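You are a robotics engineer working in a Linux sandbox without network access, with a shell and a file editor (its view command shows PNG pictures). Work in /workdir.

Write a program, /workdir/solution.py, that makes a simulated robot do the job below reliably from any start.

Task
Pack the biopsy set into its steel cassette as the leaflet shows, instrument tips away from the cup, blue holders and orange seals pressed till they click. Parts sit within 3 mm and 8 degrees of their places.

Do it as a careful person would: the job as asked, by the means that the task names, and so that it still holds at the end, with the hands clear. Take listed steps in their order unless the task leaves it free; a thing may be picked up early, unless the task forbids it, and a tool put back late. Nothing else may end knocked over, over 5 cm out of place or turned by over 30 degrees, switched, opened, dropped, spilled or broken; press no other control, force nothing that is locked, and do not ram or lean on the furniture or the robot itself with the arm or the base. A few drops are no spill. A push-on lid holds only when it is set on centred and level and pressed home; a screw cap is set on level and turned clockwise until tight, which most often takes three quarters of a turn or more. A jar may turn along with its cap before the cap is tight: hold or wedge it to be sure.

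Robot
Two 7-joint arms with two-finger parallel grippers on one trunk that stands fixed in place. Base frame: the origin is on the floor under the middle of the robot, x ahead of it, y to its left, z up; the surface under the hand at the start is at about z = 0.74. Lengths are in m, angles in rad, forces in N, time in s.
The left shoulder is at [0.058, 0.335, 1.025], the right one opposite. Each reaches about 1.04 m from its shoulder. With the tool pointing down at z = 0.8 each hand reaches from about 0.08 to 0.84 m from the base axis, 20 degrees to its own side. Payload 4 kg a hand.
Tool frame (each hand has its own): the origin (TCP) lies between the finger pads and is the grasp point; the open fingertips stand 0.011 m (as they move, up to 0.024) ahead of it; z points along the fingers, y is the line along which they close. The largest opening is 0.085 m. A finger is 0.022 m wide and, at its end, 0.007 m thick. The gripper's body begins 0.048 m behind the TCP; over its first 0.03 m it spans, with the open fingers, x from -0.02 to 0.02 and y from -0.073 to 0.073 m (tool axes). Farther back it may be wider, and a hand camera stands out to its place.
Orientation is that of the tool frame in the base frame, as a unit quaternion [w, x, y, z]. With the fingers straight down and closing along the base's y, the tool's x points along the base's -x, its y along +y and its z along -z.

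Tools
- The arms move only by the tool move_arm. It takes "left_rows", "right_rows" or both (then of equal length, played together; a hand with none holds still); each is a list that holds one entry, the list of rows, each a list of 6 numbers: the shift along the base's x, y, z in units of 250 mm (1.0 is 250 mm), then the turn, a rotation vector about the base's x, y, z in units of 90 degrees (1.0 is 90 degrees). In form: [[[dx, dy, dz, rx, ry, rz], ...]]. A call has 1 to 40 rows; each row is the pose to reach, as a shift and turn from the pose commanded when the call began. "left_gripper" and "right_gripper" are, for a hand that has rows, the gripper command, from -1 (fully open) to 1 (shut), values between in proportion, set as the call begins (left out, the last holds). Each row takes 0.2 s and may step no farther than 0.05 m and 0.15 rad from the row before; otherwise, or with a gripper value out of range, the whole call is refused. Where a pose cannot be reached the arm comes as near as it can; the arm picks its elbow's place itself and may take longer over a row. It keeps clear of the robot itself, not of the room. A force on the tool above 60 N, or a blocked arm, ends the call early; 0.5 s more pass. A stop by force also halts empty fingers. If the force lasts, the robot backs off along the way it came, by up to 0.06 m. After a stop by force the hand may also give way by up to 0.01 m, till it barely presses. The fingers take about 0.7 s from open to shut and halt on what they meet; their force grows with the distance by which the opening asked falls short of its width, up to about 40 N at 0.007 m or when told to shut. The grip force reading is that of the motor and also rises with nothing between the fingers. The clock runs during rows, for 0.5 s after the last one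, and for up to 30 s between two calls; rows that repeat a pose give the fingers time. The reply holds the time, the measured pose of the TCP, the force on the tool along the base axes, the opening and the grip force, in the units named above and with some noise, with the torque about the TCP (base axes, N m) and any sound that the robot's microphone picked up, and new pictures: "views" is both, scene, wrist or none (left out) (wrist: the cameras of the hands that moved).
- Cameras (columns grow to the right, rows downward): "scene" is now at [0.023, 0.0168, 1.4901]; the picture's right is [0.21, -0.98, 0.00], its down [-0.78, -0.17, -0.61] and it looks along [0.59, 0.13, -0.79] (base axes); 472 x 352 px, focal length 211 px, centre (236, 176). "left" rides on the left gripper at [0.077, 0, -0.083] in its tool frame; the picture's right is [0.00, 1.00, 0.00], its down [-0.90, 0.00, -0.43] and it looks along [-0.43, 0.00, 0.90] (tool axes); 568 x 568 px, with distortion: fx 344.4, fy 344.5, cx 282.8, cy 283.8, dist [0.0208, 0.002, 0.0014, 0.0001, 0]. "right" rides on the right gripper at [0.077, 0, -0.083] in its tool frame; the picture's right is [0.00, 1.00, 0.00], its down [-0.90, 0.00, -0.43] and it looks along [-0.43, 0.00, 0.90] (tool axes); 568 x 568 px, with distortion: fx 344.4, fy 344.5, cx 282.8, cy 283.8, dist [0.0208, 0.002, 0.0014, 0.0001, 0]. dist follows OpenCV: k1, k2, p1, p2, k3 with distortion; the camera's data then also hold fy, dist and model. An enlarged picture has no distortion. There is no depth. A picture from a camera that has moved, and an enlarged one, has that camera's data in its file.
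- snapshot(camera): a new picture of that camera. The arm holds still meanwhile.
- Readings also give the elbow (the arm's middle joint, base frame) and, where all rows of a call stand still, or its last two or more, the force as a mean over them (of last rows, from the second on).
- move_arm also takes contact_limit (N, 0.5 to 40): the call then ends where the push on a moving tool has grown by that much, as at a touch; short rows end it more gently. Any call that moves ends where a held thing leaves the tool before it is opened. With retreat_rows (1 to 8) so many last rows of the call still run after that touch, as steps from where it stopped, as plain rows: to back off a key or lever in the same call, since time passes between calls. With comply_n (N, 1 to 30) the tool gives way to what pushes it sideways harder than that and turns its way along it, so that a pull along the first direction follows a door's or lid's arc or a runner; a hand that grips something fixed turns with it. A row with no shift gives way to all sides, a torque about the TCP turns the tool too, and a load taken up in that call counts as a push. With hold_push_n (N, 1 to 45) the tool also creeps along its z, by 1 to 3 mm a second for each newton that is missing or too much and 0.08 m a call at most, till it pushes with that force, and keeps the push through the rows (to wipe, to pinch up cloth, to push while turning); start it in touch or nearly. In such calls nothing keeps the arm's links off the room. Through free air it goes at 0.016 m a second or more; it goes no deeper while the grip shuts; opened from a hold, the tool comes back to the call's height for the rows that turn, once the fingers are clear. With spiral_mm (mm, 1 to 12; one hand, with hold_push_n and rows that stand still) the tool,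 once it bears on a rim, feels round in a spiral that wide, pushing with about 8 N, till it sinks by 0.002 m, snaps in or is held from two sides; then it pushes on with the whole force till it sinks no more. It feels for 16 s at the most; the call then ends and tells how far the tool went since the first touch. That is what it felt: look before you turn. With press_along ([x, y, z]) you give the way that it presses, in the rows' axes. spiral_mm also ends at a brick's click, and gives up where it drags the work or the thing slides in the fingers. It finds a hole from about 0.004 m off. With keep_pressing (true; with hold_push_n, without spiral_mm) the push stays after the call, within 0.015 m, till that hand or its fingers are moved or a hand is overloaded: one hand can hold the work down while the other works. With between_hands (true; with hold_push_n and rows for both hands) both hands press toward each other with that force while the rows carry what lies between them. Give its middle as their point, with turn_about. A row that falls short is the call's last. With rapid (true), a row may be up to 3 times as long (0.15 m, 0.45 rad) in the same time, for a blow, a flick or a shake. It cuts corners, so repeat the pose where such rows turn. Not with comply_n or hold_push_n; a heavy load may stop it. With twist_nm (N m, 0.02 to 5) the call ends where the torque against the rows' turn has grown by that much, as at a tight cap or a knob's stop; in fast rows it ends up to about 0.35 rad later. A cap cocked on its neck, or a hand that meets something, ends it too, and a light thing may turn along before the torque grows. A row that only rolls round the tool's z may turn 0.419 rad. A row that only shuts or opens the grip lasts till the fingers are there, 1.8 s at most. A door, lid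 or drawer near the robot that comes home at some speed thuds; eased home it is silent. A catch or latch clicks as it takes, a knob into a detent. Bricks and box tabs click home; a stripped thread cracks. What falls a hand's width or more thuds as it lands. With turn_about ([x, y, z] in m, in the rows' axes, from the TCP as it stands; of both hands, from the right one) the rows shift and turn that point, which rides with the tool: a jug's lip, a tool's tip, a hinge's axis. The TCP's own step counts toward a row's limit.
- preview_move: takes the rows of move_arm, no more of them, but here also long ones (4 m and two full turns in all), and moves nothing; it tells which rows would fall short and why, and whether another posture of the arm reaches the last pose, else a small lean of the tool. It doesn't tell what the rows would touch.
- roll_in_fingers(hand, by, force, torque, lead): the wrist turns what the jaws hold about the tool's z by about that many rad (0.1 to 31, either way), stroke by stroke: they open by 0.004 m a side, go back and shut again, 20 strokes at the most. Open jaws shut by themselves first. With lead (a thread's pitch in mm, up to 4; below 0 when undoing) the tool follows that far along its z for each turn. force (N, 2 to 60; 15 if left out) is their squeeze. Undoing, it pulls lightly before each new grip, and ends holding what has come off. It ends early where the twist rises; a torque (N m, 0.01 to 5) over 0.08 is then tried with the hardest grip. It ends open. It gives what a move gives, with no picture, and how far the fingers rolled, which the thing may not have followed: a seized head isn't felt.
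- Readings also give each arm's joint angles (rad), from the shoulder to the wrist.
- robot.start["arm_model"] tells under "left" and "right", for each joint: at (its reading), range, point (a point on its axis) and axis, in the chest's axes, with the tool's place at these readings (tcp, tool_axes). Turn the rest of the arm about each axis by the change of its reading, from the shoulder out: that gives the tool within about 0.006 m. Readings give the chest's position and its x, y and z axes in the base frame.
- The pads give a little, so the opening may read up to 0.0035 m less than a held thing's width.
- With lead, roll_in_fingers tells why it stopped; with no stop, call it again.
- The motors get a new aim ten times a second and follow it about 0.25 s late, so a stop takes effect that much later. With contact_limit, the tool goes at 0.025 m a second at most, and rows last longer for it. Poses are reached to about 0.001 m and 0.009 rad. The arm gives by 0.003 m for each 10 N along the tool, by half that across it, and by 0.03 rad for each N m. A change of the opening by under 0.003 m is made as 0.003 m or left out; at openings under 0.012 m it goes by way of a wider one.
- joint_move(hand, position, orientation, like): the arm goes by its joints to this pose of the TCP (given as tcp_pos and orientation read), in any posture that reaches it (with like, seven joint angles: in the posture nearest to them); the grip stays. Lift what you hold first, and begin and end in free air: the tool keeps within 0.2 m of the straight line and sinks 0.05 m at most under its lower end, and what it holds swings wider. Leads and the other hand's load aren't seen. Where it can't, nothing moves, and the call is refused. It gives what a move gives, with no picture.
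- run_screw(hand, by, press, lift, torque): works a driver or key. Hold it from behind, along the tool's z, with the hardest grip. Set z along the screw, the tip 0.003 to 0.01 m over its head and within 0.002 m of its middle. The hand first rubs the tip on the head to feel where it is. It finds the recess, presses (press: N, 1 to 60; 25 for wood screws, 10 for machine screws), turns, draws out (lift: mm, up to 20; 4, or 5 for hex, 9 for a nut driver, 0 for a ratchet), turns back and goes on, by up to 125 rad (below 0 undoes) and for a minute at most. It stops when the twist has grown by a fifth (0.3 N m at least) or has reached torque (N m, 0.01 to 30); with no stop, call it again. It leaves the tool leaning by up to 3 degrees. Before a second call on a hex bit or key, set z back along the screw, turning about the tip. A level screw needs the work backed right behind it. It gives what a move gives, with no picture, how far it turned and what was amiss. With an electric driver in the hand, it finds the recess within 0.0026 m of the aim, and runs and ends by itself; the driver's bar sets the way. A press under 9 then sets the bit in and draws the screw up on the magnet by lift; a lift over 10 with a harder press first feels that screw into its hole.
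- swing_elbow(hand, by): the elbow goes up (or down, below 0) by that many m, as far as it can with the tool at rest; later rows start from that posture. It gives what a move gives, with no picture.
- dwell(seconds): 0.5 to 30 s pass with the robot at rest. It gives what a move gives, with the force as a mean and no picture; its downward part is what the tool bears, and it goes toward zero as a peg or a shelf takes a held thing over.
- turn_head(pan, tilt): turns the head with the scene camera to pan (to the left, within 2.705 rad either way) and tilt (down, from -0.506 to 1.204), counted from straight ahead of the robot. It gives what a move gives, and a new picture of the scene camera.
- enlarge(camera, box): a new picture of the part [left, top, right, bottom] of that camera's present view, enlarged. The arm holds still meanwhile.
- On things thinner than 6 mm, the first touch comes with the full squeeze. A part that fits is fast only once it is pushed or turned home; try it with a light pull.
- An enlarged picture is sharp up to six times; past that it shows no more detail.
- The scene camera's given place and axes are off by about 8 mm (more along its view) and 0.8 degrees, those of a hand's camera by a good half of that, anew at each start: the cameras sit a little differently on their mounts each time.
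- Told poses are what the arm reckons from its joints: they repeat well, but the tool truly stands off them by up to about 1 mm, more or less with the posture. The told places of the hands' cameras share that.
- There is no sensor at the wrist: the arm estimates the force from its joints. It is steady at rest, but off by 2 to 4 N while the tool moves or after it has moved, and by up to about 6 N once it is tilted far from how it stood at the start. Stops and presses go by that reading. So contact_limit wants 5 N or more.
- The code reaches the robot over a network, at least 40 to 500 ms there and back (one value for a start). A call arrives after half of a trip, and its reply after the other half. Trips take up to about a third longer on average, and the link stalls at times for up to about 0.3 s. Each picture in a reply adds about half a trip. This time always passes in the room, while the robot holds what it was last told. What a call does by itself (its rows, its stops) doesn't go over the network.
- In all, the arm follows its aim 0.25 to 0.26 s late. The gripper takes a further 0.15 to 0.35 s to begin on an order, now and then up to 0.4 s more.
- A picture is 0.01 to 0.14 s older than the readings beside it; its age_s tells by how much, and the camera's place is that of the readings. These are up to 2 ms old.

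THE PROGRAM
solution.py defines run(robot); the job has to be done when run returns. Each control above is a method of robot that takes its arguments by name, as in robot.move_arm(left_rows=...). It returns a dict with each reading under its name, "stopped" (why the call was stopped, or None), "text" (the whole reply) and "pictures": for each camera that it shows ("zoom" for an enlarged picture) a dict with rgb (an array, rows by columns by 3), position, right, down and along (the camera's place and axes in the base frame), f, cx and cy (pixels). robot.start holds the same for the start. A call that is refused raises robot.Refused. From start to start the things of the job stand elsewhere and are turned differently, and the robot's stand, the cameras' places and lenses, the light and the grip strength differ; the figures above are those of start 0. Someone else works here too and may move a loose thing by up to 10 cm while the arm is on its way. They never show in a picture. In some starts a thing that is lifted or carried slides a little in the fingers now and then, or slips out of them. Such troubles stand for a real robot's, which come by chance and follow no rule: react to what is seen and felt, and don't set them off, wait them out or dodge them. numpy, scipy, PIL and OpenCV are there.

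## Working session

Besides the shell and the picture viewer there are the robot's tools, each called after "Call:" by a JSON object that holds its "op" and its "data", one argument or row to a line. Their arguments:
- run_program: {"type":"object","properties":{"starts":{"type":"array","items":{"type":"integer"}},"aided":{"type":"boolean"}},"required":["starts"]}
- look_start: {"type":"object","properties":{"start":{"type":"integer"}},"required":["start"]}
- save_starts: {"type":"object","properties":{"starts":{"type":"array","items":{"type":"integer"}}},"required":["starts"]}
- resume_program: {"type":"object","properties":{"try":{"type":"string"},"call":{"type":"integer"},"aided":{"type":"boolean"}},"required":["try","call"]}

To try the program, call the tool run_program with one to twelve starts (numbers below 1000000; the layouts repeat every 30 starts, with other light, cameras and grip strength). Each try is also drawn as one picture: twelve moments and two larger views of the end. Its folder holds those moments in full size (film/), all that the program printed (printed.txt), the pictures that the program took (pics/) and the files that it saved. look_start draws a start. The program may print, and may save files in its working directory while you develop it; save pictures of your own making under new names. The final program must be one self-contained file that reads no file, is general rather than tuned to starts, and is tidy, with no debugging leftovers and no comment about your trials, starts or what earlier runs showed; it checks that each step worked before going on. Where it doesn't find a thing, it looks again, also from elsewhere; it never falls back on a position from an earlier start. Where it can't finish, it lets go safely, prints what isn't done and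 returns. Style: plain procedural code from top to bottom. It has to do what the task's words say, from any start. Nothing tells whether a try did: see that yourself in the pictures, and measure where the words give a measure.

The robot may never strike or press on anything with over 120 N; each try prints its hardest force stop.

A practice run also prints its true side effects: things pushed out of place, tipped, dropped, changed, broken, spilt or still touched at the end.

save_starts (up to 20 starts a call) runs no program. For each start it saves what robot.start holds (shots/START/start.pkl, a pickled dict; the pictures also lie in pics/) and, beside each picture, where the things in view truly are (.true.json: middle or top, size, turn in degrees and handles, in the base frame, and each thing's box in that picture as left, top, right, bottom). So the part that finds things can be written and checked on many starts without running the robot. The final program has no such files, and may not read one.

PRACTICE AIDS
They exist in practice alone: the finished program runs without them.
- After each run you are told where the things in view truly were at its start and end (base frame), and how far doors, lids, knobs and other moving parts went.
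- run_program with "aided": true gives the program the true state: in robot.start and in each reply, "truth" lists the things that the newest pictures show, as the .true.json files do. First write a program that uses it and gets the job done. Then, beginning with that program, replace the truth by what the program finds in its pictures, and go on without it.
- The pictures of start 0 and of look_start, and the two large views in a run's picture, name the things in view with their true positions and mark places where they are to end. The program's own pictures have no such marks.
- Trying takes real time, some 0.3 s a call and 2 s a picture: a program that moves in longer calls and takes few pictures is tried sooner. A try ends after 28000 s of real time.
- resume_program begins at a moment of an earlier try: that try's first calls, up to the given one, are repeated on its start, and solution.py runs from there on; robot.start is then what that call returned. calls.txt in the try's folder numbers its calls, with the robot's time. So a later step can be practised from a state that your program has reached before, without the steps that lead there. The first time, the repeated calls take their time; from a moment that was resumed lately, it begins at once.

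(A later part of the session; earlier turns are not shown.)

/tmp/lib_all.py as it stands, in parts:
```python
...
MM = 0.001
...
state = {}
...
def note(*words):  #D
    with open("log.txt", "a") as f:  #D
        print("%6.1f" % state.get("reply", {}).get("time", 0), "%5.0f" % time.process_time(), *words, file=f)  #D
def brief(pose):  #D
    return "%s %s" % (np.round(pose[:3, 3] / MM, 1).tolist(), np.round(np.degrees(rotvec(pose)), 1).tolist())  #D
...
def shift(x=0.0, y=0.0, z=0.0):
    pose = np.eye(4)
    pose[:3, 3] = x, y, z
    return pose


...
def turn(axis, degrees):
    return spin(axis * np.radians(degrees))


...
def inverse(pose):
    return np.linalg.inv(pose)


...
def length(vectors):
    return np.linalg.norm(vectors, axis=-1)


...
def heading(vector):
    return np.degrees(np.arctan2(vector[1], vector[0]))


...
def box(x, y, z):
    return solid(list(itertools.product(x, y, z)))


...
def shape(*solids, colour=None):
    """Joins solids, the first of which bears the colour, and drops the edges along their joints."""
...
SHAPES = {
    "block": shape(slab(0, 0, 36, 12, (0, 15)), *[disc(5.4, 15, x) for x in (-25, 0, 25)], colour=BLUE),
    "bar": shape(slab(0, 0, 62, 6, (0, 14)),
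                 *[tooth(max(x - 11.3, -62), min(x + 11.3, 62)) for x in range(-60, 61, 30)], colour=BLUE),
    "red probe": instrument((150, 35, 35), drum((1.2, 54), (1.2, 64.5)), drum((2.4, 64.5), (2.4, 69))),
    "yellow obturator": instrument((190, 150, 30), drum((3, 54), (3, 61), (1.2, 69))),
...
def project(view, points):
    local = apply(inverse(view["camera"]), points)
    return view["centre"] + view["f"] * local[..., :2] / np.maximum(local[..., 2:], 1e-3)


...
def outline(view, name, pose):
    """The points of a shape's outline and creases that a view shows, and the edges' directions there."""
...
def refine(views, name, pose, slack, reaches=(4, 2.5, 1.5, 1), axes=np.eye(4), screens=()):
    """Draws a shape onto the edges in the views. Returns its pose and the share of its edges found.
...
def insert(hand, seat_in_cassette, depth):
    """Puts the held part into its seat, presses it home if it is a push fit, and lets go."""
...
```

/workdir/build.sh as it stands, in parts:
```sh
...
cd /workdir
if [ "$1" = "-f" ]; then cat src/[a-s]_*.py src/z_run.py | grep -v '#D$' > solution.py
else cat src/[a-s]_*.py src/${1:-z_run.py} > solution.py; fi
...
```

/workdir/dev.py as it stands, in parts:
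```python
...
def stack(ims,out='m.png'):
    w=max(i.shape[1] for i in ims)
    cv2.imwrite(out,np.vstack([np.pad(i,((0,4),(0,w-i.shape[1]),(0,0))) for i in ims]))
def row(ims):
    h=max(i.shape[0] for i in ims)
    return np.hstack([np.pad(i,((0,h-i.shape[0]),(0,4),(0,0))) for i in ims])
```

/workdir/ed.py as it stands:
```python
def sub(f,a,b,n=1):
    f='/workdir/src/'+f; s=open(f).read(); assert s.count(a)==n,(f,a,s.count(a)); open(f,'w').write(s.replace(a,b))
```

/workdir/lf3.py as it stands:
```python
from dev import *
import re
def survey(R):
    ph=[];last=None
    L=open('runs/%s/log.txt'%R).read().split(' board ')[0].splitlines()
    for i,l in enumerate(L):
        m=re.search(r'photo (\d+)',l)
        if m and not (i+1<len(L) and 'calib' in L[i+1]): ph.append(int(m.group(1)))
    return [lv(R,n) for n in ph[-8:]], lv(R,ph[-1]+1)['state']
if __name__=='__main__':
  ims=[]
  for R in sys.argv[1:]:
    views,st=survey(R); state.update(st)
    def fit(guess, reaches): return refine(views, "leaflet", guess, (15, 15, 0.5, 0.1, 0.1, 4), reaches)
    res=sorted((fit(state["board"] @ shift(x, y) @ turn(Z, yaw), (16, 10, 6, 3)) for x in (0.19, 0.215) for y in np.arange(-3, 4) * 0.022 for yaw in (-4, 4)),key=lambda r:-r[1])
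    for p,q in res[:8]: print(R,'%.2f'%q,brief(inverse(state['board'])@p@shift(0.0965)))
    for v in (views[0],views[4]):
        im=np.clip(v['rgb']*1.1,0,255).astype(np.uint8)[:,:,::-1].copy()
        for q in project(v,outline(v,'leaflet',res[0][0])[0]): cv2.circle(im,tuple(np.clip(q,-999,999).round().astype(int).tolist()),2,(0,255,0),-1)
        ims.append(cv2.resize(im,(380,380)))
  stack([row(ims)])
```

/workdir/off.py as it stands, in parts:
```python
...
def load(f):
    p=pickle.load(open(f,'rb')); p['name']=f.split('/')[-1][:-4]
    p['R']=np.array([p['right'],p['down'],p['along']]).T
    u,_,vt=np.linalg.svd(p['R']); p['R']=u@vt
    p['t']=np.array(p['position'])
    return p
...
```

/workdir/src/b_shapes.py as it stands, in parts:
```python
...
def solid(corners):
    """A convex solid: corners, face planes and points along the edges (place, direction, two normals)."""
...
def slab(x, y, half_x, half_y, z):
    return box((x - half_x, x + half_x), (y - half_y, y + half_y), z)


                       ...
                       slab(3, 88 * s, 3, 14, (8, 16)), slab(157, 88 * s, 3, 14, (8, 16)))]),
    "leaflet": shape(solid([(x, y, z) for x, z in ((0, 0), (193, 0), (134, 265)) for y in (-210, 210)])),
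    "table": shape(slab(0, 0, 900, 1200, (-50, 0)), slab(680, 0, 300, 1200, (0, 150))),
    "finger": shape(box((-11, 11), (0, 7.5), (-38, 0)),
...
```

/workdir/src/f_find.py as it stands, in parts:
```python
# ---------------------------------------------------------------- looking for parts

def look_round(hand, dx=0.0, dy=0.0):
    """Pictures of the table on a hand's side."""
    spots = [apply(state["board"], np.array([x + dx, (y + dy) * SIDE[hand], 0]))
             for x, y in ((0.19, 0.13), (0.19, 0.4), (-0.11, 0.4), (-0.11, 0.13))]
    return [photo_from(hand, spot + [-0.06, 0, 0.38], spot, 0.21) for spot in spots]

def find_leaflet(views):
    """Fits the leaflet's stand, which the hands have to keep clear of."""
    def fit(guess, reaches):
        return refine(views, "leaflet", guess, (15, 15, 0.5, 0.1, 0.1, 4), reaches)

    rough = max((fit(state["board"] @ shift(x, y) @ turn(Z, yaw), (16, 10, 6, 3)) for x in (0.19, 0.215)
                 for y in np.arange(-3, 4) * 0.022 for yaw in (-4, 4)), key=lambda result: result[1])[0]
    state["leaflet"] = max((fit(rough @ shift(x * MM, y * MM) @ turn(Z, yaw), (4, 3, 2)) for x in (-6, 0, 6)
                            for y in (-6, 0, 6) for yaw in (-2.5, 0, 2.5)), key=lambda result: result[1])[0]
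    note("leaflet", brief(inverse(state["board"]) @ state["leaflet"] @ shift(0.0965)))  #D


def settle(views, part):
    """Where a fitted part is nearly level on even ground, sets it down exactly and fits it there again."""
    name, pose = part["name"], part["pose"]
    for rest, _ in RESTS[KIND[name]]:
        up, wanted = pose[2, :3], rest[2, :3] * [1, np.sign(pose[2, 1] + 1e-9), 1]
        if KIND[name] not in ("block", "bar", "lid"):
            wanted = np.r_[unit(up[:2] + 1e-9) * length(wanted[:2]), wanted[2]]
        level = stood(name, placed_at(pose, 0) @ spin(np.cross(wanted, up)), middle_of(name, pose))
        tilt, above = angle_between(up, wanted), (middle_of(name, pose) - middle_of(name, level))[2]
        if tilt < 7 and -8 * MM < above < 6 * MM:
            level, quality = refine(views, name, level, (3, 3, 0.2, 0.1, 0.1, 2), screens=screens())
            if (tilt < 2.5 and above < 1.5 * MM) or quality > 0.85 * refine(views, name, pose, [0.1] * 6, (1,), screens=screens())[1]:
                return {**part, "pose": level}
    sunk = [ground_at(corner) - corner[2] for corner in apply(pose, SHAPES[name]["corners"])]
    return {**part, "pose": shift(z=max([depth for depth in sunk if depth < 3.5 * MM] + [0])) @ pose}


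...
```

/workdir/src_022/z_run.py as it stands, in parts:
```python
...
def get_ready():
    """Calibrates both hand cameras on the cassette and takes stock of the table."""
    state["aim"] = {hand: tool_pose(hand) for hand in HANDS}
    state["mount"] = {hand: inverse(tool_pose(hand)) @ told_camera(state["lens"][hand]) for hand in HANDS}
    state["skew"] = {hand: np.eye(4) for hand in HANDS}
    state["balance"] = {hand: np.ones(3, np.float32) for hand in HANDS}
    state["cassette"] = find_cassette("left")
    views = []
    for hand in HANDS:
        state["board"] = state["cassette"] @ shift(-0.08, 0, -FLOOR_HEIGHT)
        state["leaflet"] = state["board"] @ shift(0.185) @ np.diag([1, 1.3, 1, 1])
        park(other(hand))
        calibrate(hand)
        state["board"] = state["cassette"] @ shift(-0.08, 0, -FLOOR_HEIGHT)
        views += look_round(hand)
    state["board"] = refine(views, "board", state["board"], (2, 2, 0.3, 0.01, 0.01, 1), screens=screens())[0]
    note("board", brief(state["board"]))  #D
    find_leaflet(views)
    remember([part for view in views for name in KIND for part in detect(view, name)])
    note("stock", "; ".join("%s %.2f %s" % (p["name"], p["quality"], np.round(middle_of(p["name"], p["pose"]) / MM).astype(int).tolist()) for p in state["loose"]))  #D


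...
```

View /workdir/m.png

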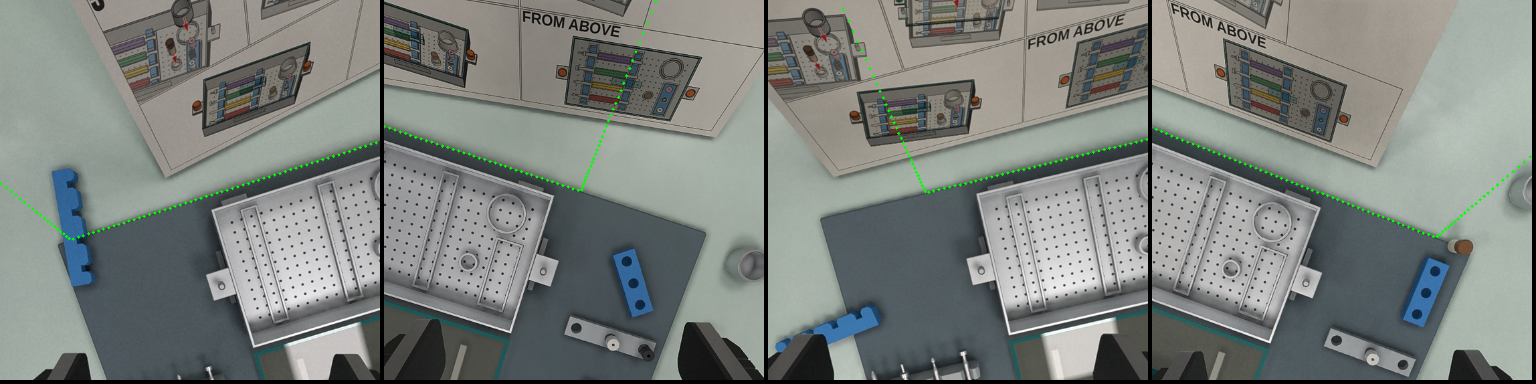

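```bash
cd /workdir && cp -r src src_023 && cat > lf4.py <<'E'
from lf3 import *
import time
SHAPES['sheet']=shape(box((0,297),(-210,210),(-1,0)), box((8,100),(-201,201),(-0.04,0.04)), box((13,83),(-155.5,-45.5),(-0.04,0.04)))
SLANT=turn(Y,-63.2)
for d in sorted(glob.glob('runs/0[12][0239]*'),key=lambda d:int(d.split('start')[1])%30):
    R=d[5:]
    if R<'019': continue
    views,st=survey(R); state.update(st); t0=time.time()
    def fit(guess, reaches): return refine(views[::4], "sheet", guess, (15, 15, 0.5, 0.1, 0.1, 4), reaches)
    res=sorted((fit(state["board"] @ shift(x, y) @ turn(Z, yaw)@SLANT, (12, 8, 5, 3, 2)) for x in (0.195, 0.21, 0.225) for y in np.arange(-4, 5) * 0.016 for yaw in (-4, 0, 4)),key=lambda r:-r[1])
    p=res[0][0]; good=[r for r in res if length((r[0]-p)[:3,3])<8*MM]; bad=[r for r in res if length((r[0]-p)[:3,3])>15*MM]
    loc=inverse(state['board'])@p@inverse(SLANT)
    print(R,'%.2f'%res[0][1],len(good),'next %.2f'%bad[0][1],(loc[:2,3]/MM).round(),round(heading(loc[:3,0]),1),'old diff',((p-st['leaflet'])[:2,3]/MM).round(),'%.1fs'%(time.time()-t0))
E
python3 lf4.py
```

```text
019_start30 0.56 4 next 0.31 [206.  48.] -4.1 old diff [ 1. -1.] 2.8s
020_start60 0.55 5 next 0.27 [205.  48.] -4.1 old diff [1. 0.] 2.8s
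019_start31 0.35 7 next 0.30 [199. -27.] 2.3 old diff [-3. -2.] 2.8s
020_start61 0.33 5 next 0.29 [206. -23.] -0.8 old diff [4. 2.] 2.8s
020_start32 0.54 4 next 0.30 [214.  51.] 1.4 old diff [43. 90.] 2.9s
020_start62 0.46 4 next 0.32 [213.  51.] 1.8 old diff [42. 86.] 2.8s
020_start33 0.41 6 next 0.39 [204. -16.] 3.8 old diff [ 1. -0.] 2.8s
020_start63 0.56 6 next 0.45 [203. -15.] 4.1 old diff [ 1. -1.] 2.6s
022_start63 0.57 6 next 0.44 [203. -15.] 4.1 old diff [ 4. -0.] 2.6s
023_start63 0.56 6 next 0.43 [203. -15.] 4.1 old diff [ 1. -1.] 2.6s
020_start64 0.52 4 next 0.41 [211.  59.] -3.6 old diff [ 0. -1.] 2.6s
020_start34 0.55 5 next 0.45 [211.  59.] -3.5 old diff [ 2. -2.] 2.5s
020_start35 0.48 3 next 0.40 [193. -37.] 1.2 old diff [ 2. -0.] 2.6s
022_start36 0.37 3 next 0.30 [228. -31.] -4.8 old diff [ 2. -0.] 2.5s
020_start36 0.37 3 next 0.30 [228. -31.] -4.9 old diff [3. 0.] 2.5s
020_start37 0.50 3 next 0.28 [227. -49.] -3.4 old diff [-1. -1.] 2.5s
019_start7 0.50 3 next 0.32 [227. -47.] -3.4 old diff [-2. -1.] 2.6s
020_start38 0.42 5 next 0.31 [218.  18.] -4.5 old diff [-0.  1.] 2.6s
019_start39 0.53 3 next 0.42 [212.  38.] 0.8 old diff [ 0. -0.] 2.6s
023_start40 0.45 4 next 0.38 [213.  10.] -1.2 old diff [4. 1.] 2.5s
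022_start10 0.47 3 next 0.40 [212.   7.] -1.2 old diff [-1. -0.] 2.7s
023_start41 0.56 3 next 0.50 [212.  55.] -0.8 old diff [ 4. -1.] 2.7s
023_start11 0.50 4 next 0.39 [212.  57.] -1.1 old diff [-5. -1.] 2.7s
022_start11 0.45 4 next 0.34 [212.  58.] -1.2 old diff [ 1. -2.] 2.7s
022_start12 0.40 3 next 0.32 [226. -64.] -1.9 old diff [ -1. -14.] 2.6s
023_start42 0.53 3 next 0.33 [226. -48.] -2.0 old diff [-1. -1.] 2.6s
022_start13 0.48 3 next 0.40 [224. -62.] 1.2 old diff [ 0. -1.] 2.7s
023_start43 0.50 3 next 0.42 [223. -61.] 1.0 old diff [ 1. -1.] 2.7s
023_start44 0.37 6 next 0.32 [199.  -7.] 2.8 old diff [-3. -1.] 2.8s
022_start14 0.37 3 next 0.31 [199.  -6.] 2.8 old diff [-3. -3.] 2.9s
023_start45 0.60 3 next 0.43 [212.  30.] 0.8 old diff [-1.  2.] 2.9s
022_start15 0.54 3 next 0.36 [212.  31.] 0.9 old diff [-1. -1.] 2.9s
023_start46 0.55 7 next 0.42 [218.  -2.] -0.4 old diff [-4.  0.] 2.9s
022_start16 0.54 6 next 0.40 [218.  -3.] -0.3 old diff [ 1. -1.] 2.8s
022_start17 0.54 5 next 0.42 [220. -43.] 5.2 old diff [ 0. -1.] 2.9s
023_start47 0.45 3 next 0.34 [221. -64.] 5.1 old diff [  2. -22.] 2.9s
022_start18 0.17 3 next 0.15 [230.  29.] 3.1 old diff [60. 74.] 2.9s
023_start48 0.17 3 next 0.16 [230. -19.] 4.6 old diff [60. 27.] 2.8s
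023_start49 0.24 3 next 0.23 [225.  -3.] 4.5 old diff [ 53. -70.] 2.8s
022_start19 0.25 5 next 0.23 [225.  -6.] 4.9 old diff [ 54. -40.] 2.7s
```

```bash
cd /workdir && cat > lf4.py <<'E'
from lf3 import *
import time
T=(-0.04,0.04)
SHAPES['sheet']=shape(box((0,297),(-210,210),(-1,0)), box((8,100),(-201,-1),T),box((8,100),(1,201),T), box((13,83),(-155.5,-45.5),T))
SLANT=turn(Y,-63.2)
ims=[]
for d in sorted(glob.glob('runs/0[12][0239]*'),key=lambda d:int(d.split('start')[1])%30):
    R=d[5:]
    if R<'019': continue
    views,st=survey(R); state.update(st); t0=time.time()
    def fit(guess): return refine(views[::4], "sheet", guess, (15, 15, 0.5, 0.1, 0.1, 4), (10, 6, 4, 2.5))
    res=sorted((fit(state["board"] @ shift(x*MM, y*MM) @ turn(Z, yaw)@SLANT) for x in range(190,260,10) for y in (-40,0,40) for yaw in range(-9,10,3)),key=lambda r:-r[1])
    q1=res[0][1]
    res=sorted((fit(res[0][0]@shift(y=y*MM)) for y in range(-120,121,8)),key=lambda r:-r[1])
    p=res[0][0]; good=[r for r in res if length((r[0]-p)[:3,3])<8*MM]; bad=[r for r in res if length((r[0]-p)[:3,3])>15*MM]
    loc=inverse(state['board'])@p@inverse(SLANT)
    print(R,'%.2f %.2f'%(q1,res[0][1]),len(good),'next %.2f'%bad[0][1],(loc[:2,3]/MM).round(),round(heading(loc[:3,0]),1),'%.1fs'%(time.time()-t0))
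    if R in('023_start48','023_start49','023_start44','020_start61'):
      for v in views[::4]:
        im=np.clip(v['rgb']*1.1,0,255).astype(np.uint8)[:,:,::-1].copy()
        for q in project(v,outline(v,'sheet',p)[0]): cv2.circle(im,tuple(np.clip(q,-999,999).round().astype(int).tolist()),1,(0,255,0),-1)
        ims.append(cv2.resize(im,(380,380),interpolation=cv2.INTER_AREA)[:230])
stack([row(ims[:4]),row(ims[4:])])
E
python3 lf4.py
```

```text
019_start30 0.46 0.53 3 next 0.39 [205.  48.] -3.8 5.3s
020_start60 0.47 0.54 3 next 0.42 [205.  48.] -3.8 5.5s
019_start31 0.41 0.54 2 next 0.43 [202. -26.] 0.8 5.3s
020_start61 0.39 0.53 2 next 0.39 [202. -26.] 0.8 5.4s
020_start32 0.45 0.58 2 next 0.50 [215.  53.] 1.0 5.5s
020_start62 0.43 0.60 2 next 0.46 [215.  51.] 0.9 5.3s
020_start33 0.38 0.53 3 next 0.39 [202. -16.] 4.3 5.4s
020_start63 0.44 0.50 3 next 0.41 [202. -15.] 4.4 5.4s
022_start63 0.43 0.50 3 next 0.39 [203. -16.] 4.4 5.4s
023_start63 0.43 0.51 3 next 0.39 [203. -15.] 4.3 5.4s
020_start64 0.39 0.52 2 next 0.40 [212.  59.] -4.0 5.5s
020_start34 0.42 0.61 2 next 0.46 [212.  59.] -3.8 5.3s
020_start35 0.49 0.52 3 next 0.40 [193. -37.] 1.2 5.5s
022_start36 0.53 0.54 3 next 0.42 [229. -32.] -5.5 5.4s
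020_start36 0.51 0.55 3 next 0.43 [230. -31.] -5.6 5.4s
020_start37 0.57 0.58 3 next 0.46 [229. -49.] -3.4 5.6s
019_start7 0.51 0.52 3 next 0.41 [228. -47.] -3.0 5.4s
020_start38 0.32 0.49 2 next 0.38 [216.  18.] -3.7 5.5s
019_start39 0.59 0.53 3 next 0.44 [212.  38.] 0.8 5.5s
023_start40 0.45 0.46 2 next 0.38 [213.  10.] -1.2 5.6s
022_start10 0.55 0.56 3 next 0.43 [212.   7.] -1.4 5.4s
023_start41 0.46 0.59 2 next 0.49 [212.  56.] -1.2 5.4s
023_start11 0.38 0.53 2 next 0.40 [212.  57.] -1.1 5.2s
022_start11 0.35 0.47 2 next 0.36 [212.  58.] -1.2 5.4s
022_start12 0.41 0.51 3 next 0.41 [227. -50.] -1.4 5.4s
023_start42 0.54 0.56 3 next 0.44 [227. -49.] -1.5 5.2s
022_start13 0.33 0.50 3 next 0.37 [222. -61.] 1.1 5.5s
023_start43 0.37 0.51 2 next 0.39 [222. -61.] 1.0 5.5s
023_start44 0.57 0.56 3 next 0.44 [202.  -7.] 1.2 5.4s
022_start14 0.57 0.51 3 next 0.43 [202.  -6.] 1.2 5.4s
023_start45 0.51 0.56 2 next 0.43 [212.  30.] 0.9 5.7s
022_start15 0.49 0.50 2 next 0.40 [212.  30.] 1.1 5.9s
023_start46 0.55 0.57 3 next 0.46 [218.  -3.] -0.3 6.5s
022_start16 0.53 0.55 3 next 0.44 [218.  -3.] -0.4 6.7s
022_start17 0.52 0.54 3 next 0.41 [220. -43.] 5.2 6.7s
023_start47 0.58 0.58 3 next 0.45 [219. -41.] 5.1 6.6s
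022_start18 0.37 0.49 2 next 0.36 [249. -25.] 2.8 6.5s
023_start48 0.44 0.56 2 next 0.43 [249. -28.] 2.5 6.4s
023_start49 0.37 0.56 2 next 0.42 [237. -54.] 8.9 5.6s
022_start19 0.36 0.55 3 next 0.39 [235. -56.] 9.0 5.7s
```

View /workdir/m.png

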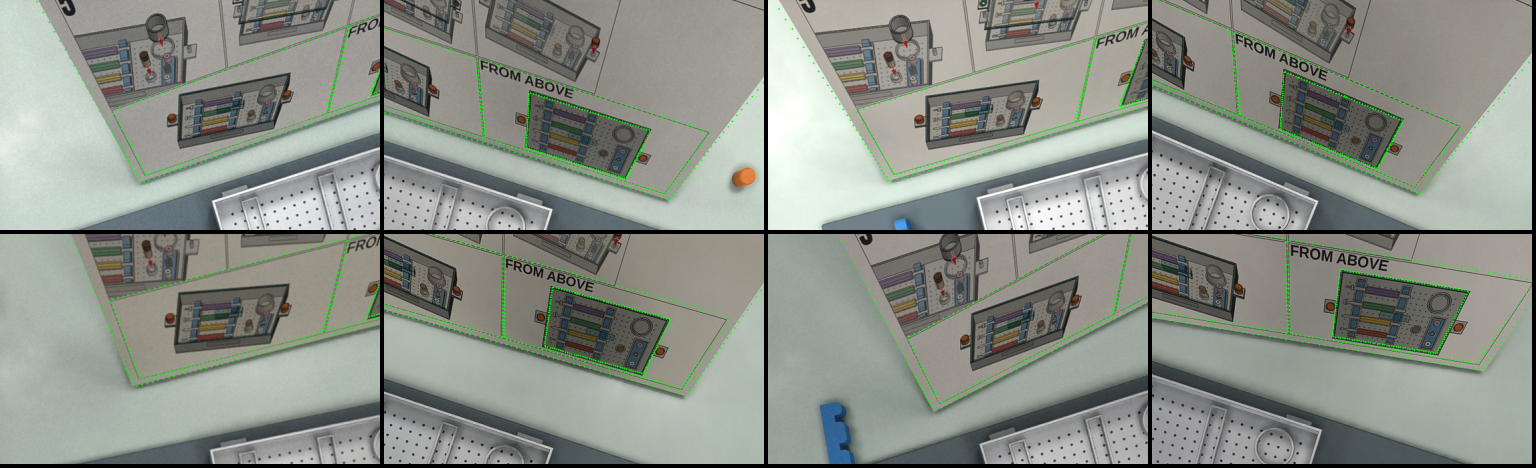

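```bash
cd /workdir && python3 - <<'E'
import sys; sys.path.insert(0,'.')
from ed import sub
sub('b_shapes.py','''    "leaflet": shape(solid([(x, y, z) for x, z in ((0, 0), (193, 0), (134, 265)) for y in (-210, 210)])),
''','''    "leaflet": shape(box((0, 297), (-210, 210), (-1, 0)), box((13, 83), (-155.5, -45.5), (-0.04, 0.04)),
                     *[slab(54, 101 * s, 46, 100, (-0.04, 0.04)) for s in (-1, 1)]),
''')
s=open('src/f_find.py').read()
a=s.index('def find_leaflet'); b=s.index('def settle')
s=s[:a]+'''def find_leaflet(views):
    """Fits the leaflet, which the hands have to keep clear of, by its outline and its printed frames."""
    def best_of(guesses):
        fits = [refine(views, "leaflet", guess, (15, 15, 0.5, 0.1, 0.1, 4), (10, 6, 4, 2.5)) for guess in guesses]
        return max(fits, key=lambda fit: fit[1])[0]

    rough = best_of(state["board"] @ shift(x * MM, y * MM) @ turn(Z, yaw) @ LEAFLET_SLANT
                    for x in range(190, 290, 10) for y in (-45, 0, 45) for yaw in range(-12, 13, 3))
    state["leaflet"] = best_of(rough @ shift(y=y * MM) for y in range(-120, 121, 8))
    note("leaflet", brief(inverse(state["board"]) @ state["leaflet"] @ inverse(LEAFLET_SLANT)))  #D


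'''+s[b:]
s=s.replace('looking for parts\n\n','looking for parts\n\nLEAFLET_SLANT = turn(Y, -63.2)\n\n\n',1)
open('src/f_find.py','w').write(s)
sub('z_run.py','shift(0.185) @ np.diag([1, 1.3, 1, 1])','shift(0.185) @ LEAFLET_SLANT @ np.diag([1, 1.3, 1, 1])')
sub('z_run.py','find_leaflet(views)','find_leaflet(views[::4])')
E
cat > st1.py <<'E'
import glob,re,pickle,numpy as np
np.set_printoptions(precision=1,suppress=True,linewidth=170)
Q={};B=[];H={}
for d in sorted(glob.glob('runs/02[23]*')):
    step='';hop=None
    for l in open(d+'/log.txt'):
        if 'STEP' in l: step=l.split('STEP ')[1].strip(); first=True
        m=re.search(r'examine (.*?) (\d\.\d\d)/0 (\d\.\d\d)/1.*est-true (\[.*?\])',l)
        if m: Q.setdefault((m.group(1),np.linalg.norm(eval(m.group(4)))<6),[]).append(float(m.group(3)))
        m=re.search(r'hop (\d+) (\[.*?\])',l)
        if m: hop=[int(m.group(1))]+eval(m.group(2))
        if 'HOPS' in l and first: H.setdefault(step.split()[-1],[]).append(hop)
        m=re.search(r'CHECK .*bush (\d\.\d\d) (\[.*?\]) (\[.*?\]).*tilt (\d+)',l)
        if m and first: B.append(hop+eval(m.group(2))+eval(m.group(3))[:2]+[int(m.group(4))]); first=False
for k in sorted(Q): print(k,len(Q[k]),sorted(Q[k])[:7] if k[1] else sorted(Q[k])[::-1][:8])
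for k,v in H.items(): v=np.array(v); print(k,len(v),'hops',np.bincount(v[:,0].astype(int)),'mean',v[:,1:].mean(0),'sd',v[:,1:].std(0))
B=np.array(B); print(B.mean(0),B.std(0)); print(np.bincount(B[:,-1].astype(int))); print(B[B[:,-1]>=5])
T=[]
for d in sorted(glob.glob('runs/02[023]*')):
    if 'sealed' not in open(d+'/printed.txt').read(): continue
    last={}
    for f in sorted(glob.glob(d+'/v*.pkl'))[-16:]:
        for t in pickle.load(open(f,'rb'))['state'].get('truth') or []:
            if 'bush' in t['name'] or 'vial' in t['name'] or 'cup' in t['name']: last[t['name']]=t['tilt']
    T+=list(last.values())
print('final tilts',np.bincount(T))
E
python3 st1.py
```

```text
('bar', np.False_) 1 [0.12]
('bar', np.True_) 56 [0.64, 0.67, 0.67, 0.67, 0.68, 0.69, 0.69]
('black bush', np.False_) 3 [0.54, 0.52, 0.49]
('black bush', np.True_) 30 [0.48, 0.5, 0.57, 0.58, 0.59, 0.6, 0.63]
('block', np.True_) 26 [0.62, 0.68, 0.7, 0.72, 0.78, 0.79, 0.8]
('cup', np.False_) 11 [0.57, 0.55, 0.51, 0.49, 0.48, 0.48, 0.48, 0.44]
('cup', np.True_) 17 [0.45, 0.48, 0.51, 0.51, 0.53, 0.55, 0.55]
('green tamper', np.True_) 22 [0.47, 0.51, 0.51, 0.53, 0.53, 0.54, 0.55]
('lid', np.True_) 17 [0.57, 0.6, 0.62, 0.62, 0.62, 0.64, 0.66]
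('pink bush', np.True_) 34 [0.51, 0.56, 0.57, 0.58, 0.61, 0.62, 0.67]
('purple gauge', np.True_) 22 [0.47, 0.52, 0.52, 0.52, 0.56, 0.56, 0.56]
('red probe', np.True_) 21 [0.55, 0.57, 0.58, 0.58, 0.58, 0.58, 0.59]
('seal', np.False_) 4 [0.71, 0.65, 0.61, 0.23]
('seal', np.True_) 37 [0.65, 0.69, 0.7, 0.71, 0.72, 0.73, 0.74]
('vial', np.False_) 1 [0.55]
('vial', np.True_) 17 [0.51, 0.54, 0.6, 0.62, 0.63, 0.63, 0.63]
('white bush', np.False_) 11 [0.5, 0.48, 0.47, 0.46, 0.45, 0.45, 0.44, 0.44]
('white bush', np.True_) 23 [0.57, 0.61, 0.62, 0.66, 0.66, 0.68, 0.7]
('yellow obturator', np.True_) 22 [0.61, 0.61, 0.65, 0.67, 0.67, 0.67, 0.68]
block 24 hops [17  5  1  0  0  0  0  0  0  0  0  0  0  0  0  0  0  1] mean [0.4 0.1 0.6] sd [0.2 0.2 0.6]
bar 44 hops [41  2  0  1] mean [0.3 0.2 0.9] sd [0.4 0.3 0.7]
gauge 21 hops [20  0  0  0  0  0  0  0  0  0  0  1] mean [-0.1 -0.  -0.4] sd [0.3 0.4 0.7]
tamper 21 hops [20  1] mean [ 0.2  0.1 -0. ] sd [0.3 0.3 0.8]
obturator 21 hops [21] mean [0.1 0.2 0.1] sd [0.4 0.4 0.8]
probe 21 hops [21] mean [ 0.1 -0.   0.5] sd [0.4 0.3 0.9]
bush 59 hops [56  2  0  1] mean [0.6 0.2 7.9] sd [0.6 0.3 1.7]
vial 18 hops [14  2  1  1] mean [ 0.1  0.  -0.4] sd [0.2 0.3 0.8]
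cup 17 hops [14  1  0  2] mean [ 0.1  0.  -0.8] sd [0.3 0.3 1. ]
lid 17 hops [17] mean [0.1 0.  0.6] sd [0.3 0.3 0.9]
seal 36 hops [36] mean [ 0.4 -0.   3.4] sd [0.5 0.4 3.2]
[0.1 0.6 0.2 7.9 0.5 0.2 1.3 0.  0.7 2.7] [0.4 0.6 0.3 1.7 1.  0.4 1.5 0.8 2.2 2.5]
[ 9 18  4 10  5  5  2  2  3  0  0  1]
[[ 0.   0.6  0.4  9.2 -1.8 -0.4  1.6  2.  -3.6  5. ]
 [ 0.   0.9 -0.4  9.6  2.1 -0.4  1.3  1.3  5.4  6. ]
 [ 0.   2.2  0.6  6.8  2.3 -0.   2.   0.4  4.1  7. ]
 [ 0.   0.7  0.2  8.8  2.2  0.7  2.5 -1.5  4.2  8. ]
 [ 0.   1.6  0.3  9.4 -2.1 -0.1  1.1  0.9 -5.4  7. ]
 [ 0.   1.8  0.6  8.   1.8  0.8  4.6 -1.5  3.2  5. ]
 [ 0.   1.2  0.1  9.  -1.6 -0.8  0.8  2.2 -2.3  8. ]
 [ 0.   2.   0.6  4.2  0.6  1.5 -1.8 -0.8  0.   8. ]
 [ 0.   1.6  0.2  7.9  2.2  0.3  4.5 -0.8  3.9  6. ]
 [ 0.   1.6  0.3  5.5  1.8  0.5  2.5 -1.5  4.   5. ]
 [ 0.   0.   0.3  9.1 -1.5 -0.3 -0.3  0.6 -4.4  5. ]
 [ 0.   0.   0.2  9.4 -0.8 -0.4 -1.4  0.8  0.3 11. ]
 [ 0.   0.9  0.6  7.7  1.7  0.9  3.8 -0.7  3.7  5. ]]
final tilts [66 19 19 16  9  4  1  1]
```

```bash
cd /workdir && python3 sm.py 023_start42 023_start43 023_start44 023_start45 023_start46 023_start47 023_start48 | grep -v spirals | cut -c1-230; grep -l "HOPS 1[0-9]" runs/02[23]*/log.txt; cat > st2.py <<'E'
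import glob,pickle,sys
for d in sorted(glob.glob('runs/%s*'%sys.argv[1])):
    if 'sealed' not in open(d+'/printed.txt').read(): continue
    last={}
    for f in sorted(glob.glob(d+'/v*.pkl'))[-16:]:
        for t in pickle.load(open(f,'rb'))['state'].get('truth') or []:
            if 'bush' in t['name'] or 'vial' in t['name'] or 'cup' in t['name']: last[t['name']]=t['tilt']
    big={k:v for k,v in last.items() if v>=4}
    if big: print(d,big)
E
python3 st2.py "02[023]"
```

```text
== runs/023_start42 The set is packed and sealed.
826.6 CHECK black bush 0.83 [2.2,0.3,4.5] [-0.8,3.9,-0.1] T [0.3,-0.6,-1.1] tilt 6 (est 4.0)
904.9 CHECK pink bush 0.87 [1.8,0.5,2.5] [-1.5,4.0,0.1] T [-0.3,-0.6,-1.1] tilt 5 (est 4.2)
998.2 last look cup 0.61 0.56 [-0.7,-0.3,0.0] [0.0,-0.0,-0.1] T [-1.4,-1.9,-1.6] tilt 15 (est 7.3)
  tops: white -0.3>-0.3; black 4.6>-0.0; pink 2.9>-0.2
== runs/023_start43 The set is packed and sealed.
1111.3 CHECK seal 0.95 [-0.2,-0.4,1.9] [-0.3,-0.0,-0.6] T [-0.7,0.6,0.1] tilt 0 (est 0.3)
  tops: block 0.7>-0.1; bar 0.0>0.0; bar 0.8>0.3; white 0.6>0.6; black 4.1>0.6; pink 2.9>0.5; seal 0.7>0.4
== runs/023_start44 The set is packed and sealed.
  tops: bar -0.5>-0.5; white 4.8>0.4; black -0.0>-0.0; pink 0.2>0.2; seal 0.5>0.4
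== runs/023_start45 The set is packed and sealed.
701.8 CHECK black bush 0.31 [-0.8,-0.4,-1.4] [0.8,0.3,0.1] T [1.8,0.1,-4.6] tilt 11 (est 0.9)
701.8 TROUBLE black bush it is not in its place
775.0 plan pink bush 12.82 438 | take right g20 2.5 | place right g20 2.4 | take right g16 1.1 | place right g16 0.7 | take right g12 0.0 | seat right g12 0.0
811.1 plan pink bush 5.04 92 | take right g16 1.2 | place right g16 0.7 | take right g12 0.0 | seat right g12 0.0
895.2 CHECK pink bush 0.85 [1.7,0.9,3.8] [-0.7,3.7,-0.2] T [1.0,0.2,-0.3] tilt 5 (est 3.8)
1070.8 CHECK lid 0.77 [0.1,1.9,-1.0] [-1.6,-0.2,-0.3] T [-0.0,-0.3,-0.3] tilt 2 (est 1.6)
1131.2 CHECK seal 0.42 [0.7,1.0,-0.8] [2.8,1.1,0.1] T [-9.8,9.5,2.1] tilt 89 (est 3.0)
1131.2 TROUBLE seal it is not in its place
1147.9 last look seal 0.86 0.39 [0.1,0.8,0.0] [-0.1,-0.1,0.2] T [-1.3,2.0,1.6] tilt 89 (est 81.7)
1221.6 TROUBLE seal it is not in its place
1229.1 examine seal 0.23/0 0.23/1 [663.8,131.0,792.5] [2.2,-3.0,0.2] T [19.4,-74.3,44.0] tilt 90 (est 3.7)
1242.0 plan seal 4.59 22 | take left g18 1.9 | seat left g18 2.7
1284.5 CHECK seal 0.94 [0.3,-0.3,1.9] [0.1,-0.0,-0.1] T [-1.0,-0.2,1.7] tilt 0 (est 0.1)
  tops: white -0.3>-0.3; black 0.4>0.4; pink 3.8>0.8; seal -3.7>-3.7 FAIL; seal -3.9>-3.9 FAIL; seal -4.2>-4.2 FAIL; seal -0.2>-0.2
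== runs/023_start46 The set is packed and sealed.
  tops: white 3.4>-0.3; black -0.1>-0.1; pink 0.1>0.1
== runs/023_start47 The set is packed and sealed.
38.3 l [574.3,47.9,931.2] [-38.3,-32.6,74.7] w 0.0852 0.1 left hand out of reach,approached as far as the arm can: row 12 (row 12: joint 1,7 at its end (1 is at the shoulder); short by 0.002 m and 0.052 rad)
38.3 short of the way,going by joints
  tops: white 0.9>-0.6; black -0.5>-0.5; pink -0.8>-0.8
== runs/023_start48 The set is packed and sealed.
166.2 plan block 3.71 12 | take right g7 3.1 | seat right g7 0.6
182.9 TROUBLE block the fingers missed it
191.2 plan block 4.04 18 | take right g35 0.0 | place right g35 0.1 | take right g8 0.2 | seat right g8 0.8
303.7 last look bar 0.71 0.82 [-0.2,0.0,0.5] [-0.0,-0.1,0.1] T [-2.5,0.8,-0.6] tilt 60 (est 60.1)
323.3 in hand bar 0.69 [-0.4,-0.6,0.5] [-0.1,0.6,-0.1] T [-1.6,1.5,-2.5] tilt 0 (est 0.8)
349.4 CHECK bar 0.87 [1.8,0.5,1.8] [0.1,-2.2,0.0] T [-0.5,0.9,0.0] tilt 2 (est 2.2)
383.7 r [760.9,129.3,802.8] [1.9,-34.2,0.1] w 0.0 22.0 heard: snap stops so far: 2,the hardest at 60 N stopped in row 3 (right hand): the force on the tool passed its limit at 60 N (the readings are from after the stop); the comma
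846.8 plan pink bush 6.93 72 | take left g17 1.9 | place left g17 1.6 | take right g13 0.0 | seat right g13 0.4
  tops: bar 1.2>1.4 FAIL; bar 0.9>0.9; white 2.2>-0.4; black -0.8>-0.8; pink -1.0>-1.0
runs/022_start18/log.txt
runs/023_start41/log.txt
runs/020_start33 {'black guide bush': 4}
runs/020_start34 {'pink guide bush': 4}
runs/020_start35 {'pink guide bush': 5}
runs/020_start37 {'black guide bush': 5, 'pink guide bush': 4}
runs/020_start60 {'black guide bush': 4}
runs/020_start61 {'pink guide bush': 4}
runs/020_start62 {'pink guide bush': 4}
runs/022_start10 {'black guide bush': 6}
runs/022_start13 {'white guide bush': 5}
runs/022_start14 {'pink guide bush': 4}
runs/022_start15 {'white guide bush': 5}
runs/022_start18 {'black guide bush': 4}
runs/023_start43 {'black guide bush': 7}
runs/023_start48 {'pink guide bush': 4}
```

```bash
cd /workdir && awk '$1>1060 && $1<1135' runs/023_start45/log.txt | grep -v "stock" | cut -c1-190 | sed 's/, /,/g; s/  */ /g' | tail -42; echo ...;  awk '$1>1135 && $1<1195' runs/023_start45/log.txt | grep  "plan\|exam\|settled\|hop\|in hand\|INSERT\|CHECK\|photo" | cut -c1-190 | sed 's/, /,/g; s/  */ /g'
```

```text
1082.9 96 r [359.9,-520.6,1029.7] [1.4,4.6,-32.1] err [-0.1,-0.6,-0.3] F [0.0,-0.9,0.1] w 0.0853 0.0
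1089.8 96 l [424.4,-332.0,813.7] [-8.8,-14.4,-61.8] err [0.2,-0.9,-0.4] F [0.3,1.2,0.5] w 0.0265 0.0
1091.1 96 photo 134 left
1091.1 96 last look seal 0.95 0.77 [-1.1,1.3,0.2] [-0.1,-0.0,-0.1] TRUE est-true [-0.9,1.5,0.6] yaw -145.0 tilt 0 (est 0.1)
1092.4 96 l [423.1,-330.2,790.7] [-8.8,-14.4,-61.8] err [0.0,-0.5,-0.5] F [0.6,1.1,0.3] w 0.0265 0.1
1093.5 96 l [423.2,-330.3,791.1] [-8.8,-14.4,-61.8] err [0.1,-0.8,-0.5] F [0.5,1.0,0.4] w 0.0265 0.0
1094.7 96 l [423.2,-330.2,790.9] [-8.9,-14.4,-62.2] err [0.2,-1.1,-0.8] F [0.5,1.1,0.0] w 0.0265 0.1
1095.9 96 l [423.2,-330.3,791.1] [-8.9,-14.4,-62.2] err [0.2,-1.4,-0.8] F [0.7,0.8,0.1] w 0.0265 0.0
1098.2 96 l [423.3,-329.7,769.6] [-8.9,-14.4,-62.2] err [0.3,-0.8,-0.4] F [0.6,0.5,1.2] w 0.0265 0.0
1099.4 96 l [423.2,-329.7,769.7] [-8.9,-14.4,-62.2] err [0.2,-0.8,-0.3] F [0.6,0.5,1.2] w 0.0175 40.3
1100.7 96 l [422.7,-330.0,799.6] [-8.9,-14.4,-62.2] err [-0.3,-1.1,-0.4] F [0.6,0.4,-0.5] w 0.0175 40.7
1105.9 96 l [660.1,133.0,847.3] [-6.1,-15.2,-44.3] err [0.1,-0.4,-0.4] F [0.2,0.4,-0.3] w 0.0175 40.7
1107.2 96 photo 135 left
1107.2 96 in hand seal 0.85 [-0.6,0.3,0.1] [0.2,1.5,0.0] TRUE est-true [-1.5,0.8,0.5] yaw -126.0 tilt 0 (est 1.5)
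1108.6 96 photo 136 left
1108.6 96 cassette 39 31 [-0.99,0.04,-0.5,-0.36]
1109.9 96 l [660.2,131.6,837.9] [-5.7,-13.8,-44.8] err [-0.2,-1.6,-0.5] F [0.3,0.8,-0.4] w 0.0175 41.2
1111.0 96 l [660.3,133.2,838.7] [-5.8,-13.8,-44.8] err [-0.2,-1.0,-0.1] F [-0.1,1.0,-0.2] w 0.0175 41.3
1113.0 96 l [661.3,132.5,831.1] [-6.0,-14.1,-44.8] err [0.8,-1.7,7.3] F [-2.4,1.9,11.2] w 0.0175 40.5
1113.0 96 hop 0 [0.9,-0.7,6.7] [-0.3,-0.4,0.1]
1113.0 96 HOPS 0
1114.3 96 l [661.9,131.9,830.2] [-5.9,-14.5,-44.9] err [3.7,-3.2,10.4] F [0.1,0.5,13.2] w 0.0175 41.1
1115.5 96 l [662.6,131.5,829.3] [-5.9,-15.0,-44.8] err [5.6,-4.1,13.5] F [2.6,-0.4,16.0] w 0.0173 41.0
1116.7 96 l [663.3,131.0,827.6] [-5.9,-15.5,-45.0] err [7.5,-5.3,15.8] F [5.4,-2.4,18.1] w 0.0173 41.1
1117.8 96 l [663.4,130.6,826.4] [-5.9,-15.7,-44.9] err [8.6,-6.2,18.6] F [5.8,-3.3,21.8] w 0.0175 40.9
1119.0 96 l [663.6,130.6,825.2] [-6.0,-15.9,-44.9] err [9.9,-6.9,21.4] F [7.0,-4.4,24.1] w 0.0175 40.1
1120.2 96 l [664.0,130.0,822.2] [-6.0,-16.2,-44.9] err [11.4,-8.0,22.4] F [8.2,-5.7,24.6] w 0.0175 40.9
1121.3 96 l [663.9,130.2,820.8] [-6.0,-16.4,-44.9] err [11.9,-8.3,25.0] F [8.7,-5.4,27.6] w 0.0175 40.8
1121.3 96 INSERTED seal -3.6 clicks 0
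1122.5 96 l [664.0,130.1,820.9] [-6.0,-16.3,-44.9] err [0.1,-0.1,-0.4] F [0.2,1.7,1.1] w 0.0175 40.6
1123.6 96 l [663.8,129.0,821.0] [-6.0,-16.3,-44.9] err [-0.1,-1.2,-0.3] F [0.1,0.6,0.0] w 0.0219 0.1
1125.0 96 l [663.7,128.6,866.2] [-6.0,-16.4,-44.9] err [-0.1,-0.4,0.2] F [1.1,0.0,0.0] w 0.0219 0.0
1126.8 96 l [548.1,102.9,922.2] [-3.9,-18.0,-24.9] err [-0.9,-0.7,0.3] F [0.9,0.2,0.1] w 0.0848 0.1
1128.1 96 photo 137 left
1130.0 96 l [643.9,201.3,925.2] [-1.7,-12.8,-12.8] err [0.6,-0.2,-1.3] F [1.4,-0.8,0.6] w 0.0848 0.1
1131.2 96 photo 138 left
1131.2 96 cassette 18 17 [-0.88,0.34,-0.51,0.32]
1131.2 96 cassette 22 17 [-0.17,0.18,0.17,-0.47]
1131.2 97 CHECK seal 0.42 [0.7,1.0,-0.8] [2.8,1.1,0.1] TRUE est-true [-9.8,9.5,2.1] yaw -133.0 tilt 89 (est 3.0)
1131.2 97 TROUBLE seal it is not in its place
1133.3 97 l [548.8,104.8,920.8] [-3.8,-18.0,-24.9] err [-0.0,-0.3,0.0] F [1.2,0.5,-0.1] w 0.0848 0.1
1134.5 97 photo 139 left
...
1137.7 97 photo 140 left
1137.7 99 examine seal 0.24/0 0.65/1 [678.5,116.3,800.3] [-51.7,-63.2,-8.1] TRUE est-true [-1.5,1.2,1.5] yaw -133.0 tilt 89 (est 81.6)
1137.7 99 settled [678.5,116.3,800.3] [-51.7,-63.2,-8.1] TRUE est-true [-1.5,1.2,1.5] yaw -133.0 tilt 89 (est 81.6)
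1137.7 99 plan seal 2.71 51 | take left g16 2.0 [662,134,820,-50,26,130] | seat left g16 0.7 [660,145,822,-25,-32,-72]
1147.9 99 photo 141 left
1170.5 99 photo 142 left
1170.5 99 in hand seal 0.81 [-0.6,0.5,2.3] [0.1,-0.8,0.0] TRUE est-true [-0.8,0.4,1.9] yaw -4.0 tilt 170 (est 0.5)
1171.8 99 photo 143 left
1175.1 99 hop 0 [0.3,0.2,7.7] [-0.6,-0.3,-0.1]
1178.8 99 INSERTED seal 6.1 clicks 0
1186.3 99 photo 144 left
1189.5 99 photo 145 left
1189.5 99 CHECK seal 0.49 [0.2,1.6,-0.5] [0.6,-0.9,0.2] TRUE est-true [19.9,-74.1,45.3] yaw 30.0 tilt 90 (est 1.1)
```

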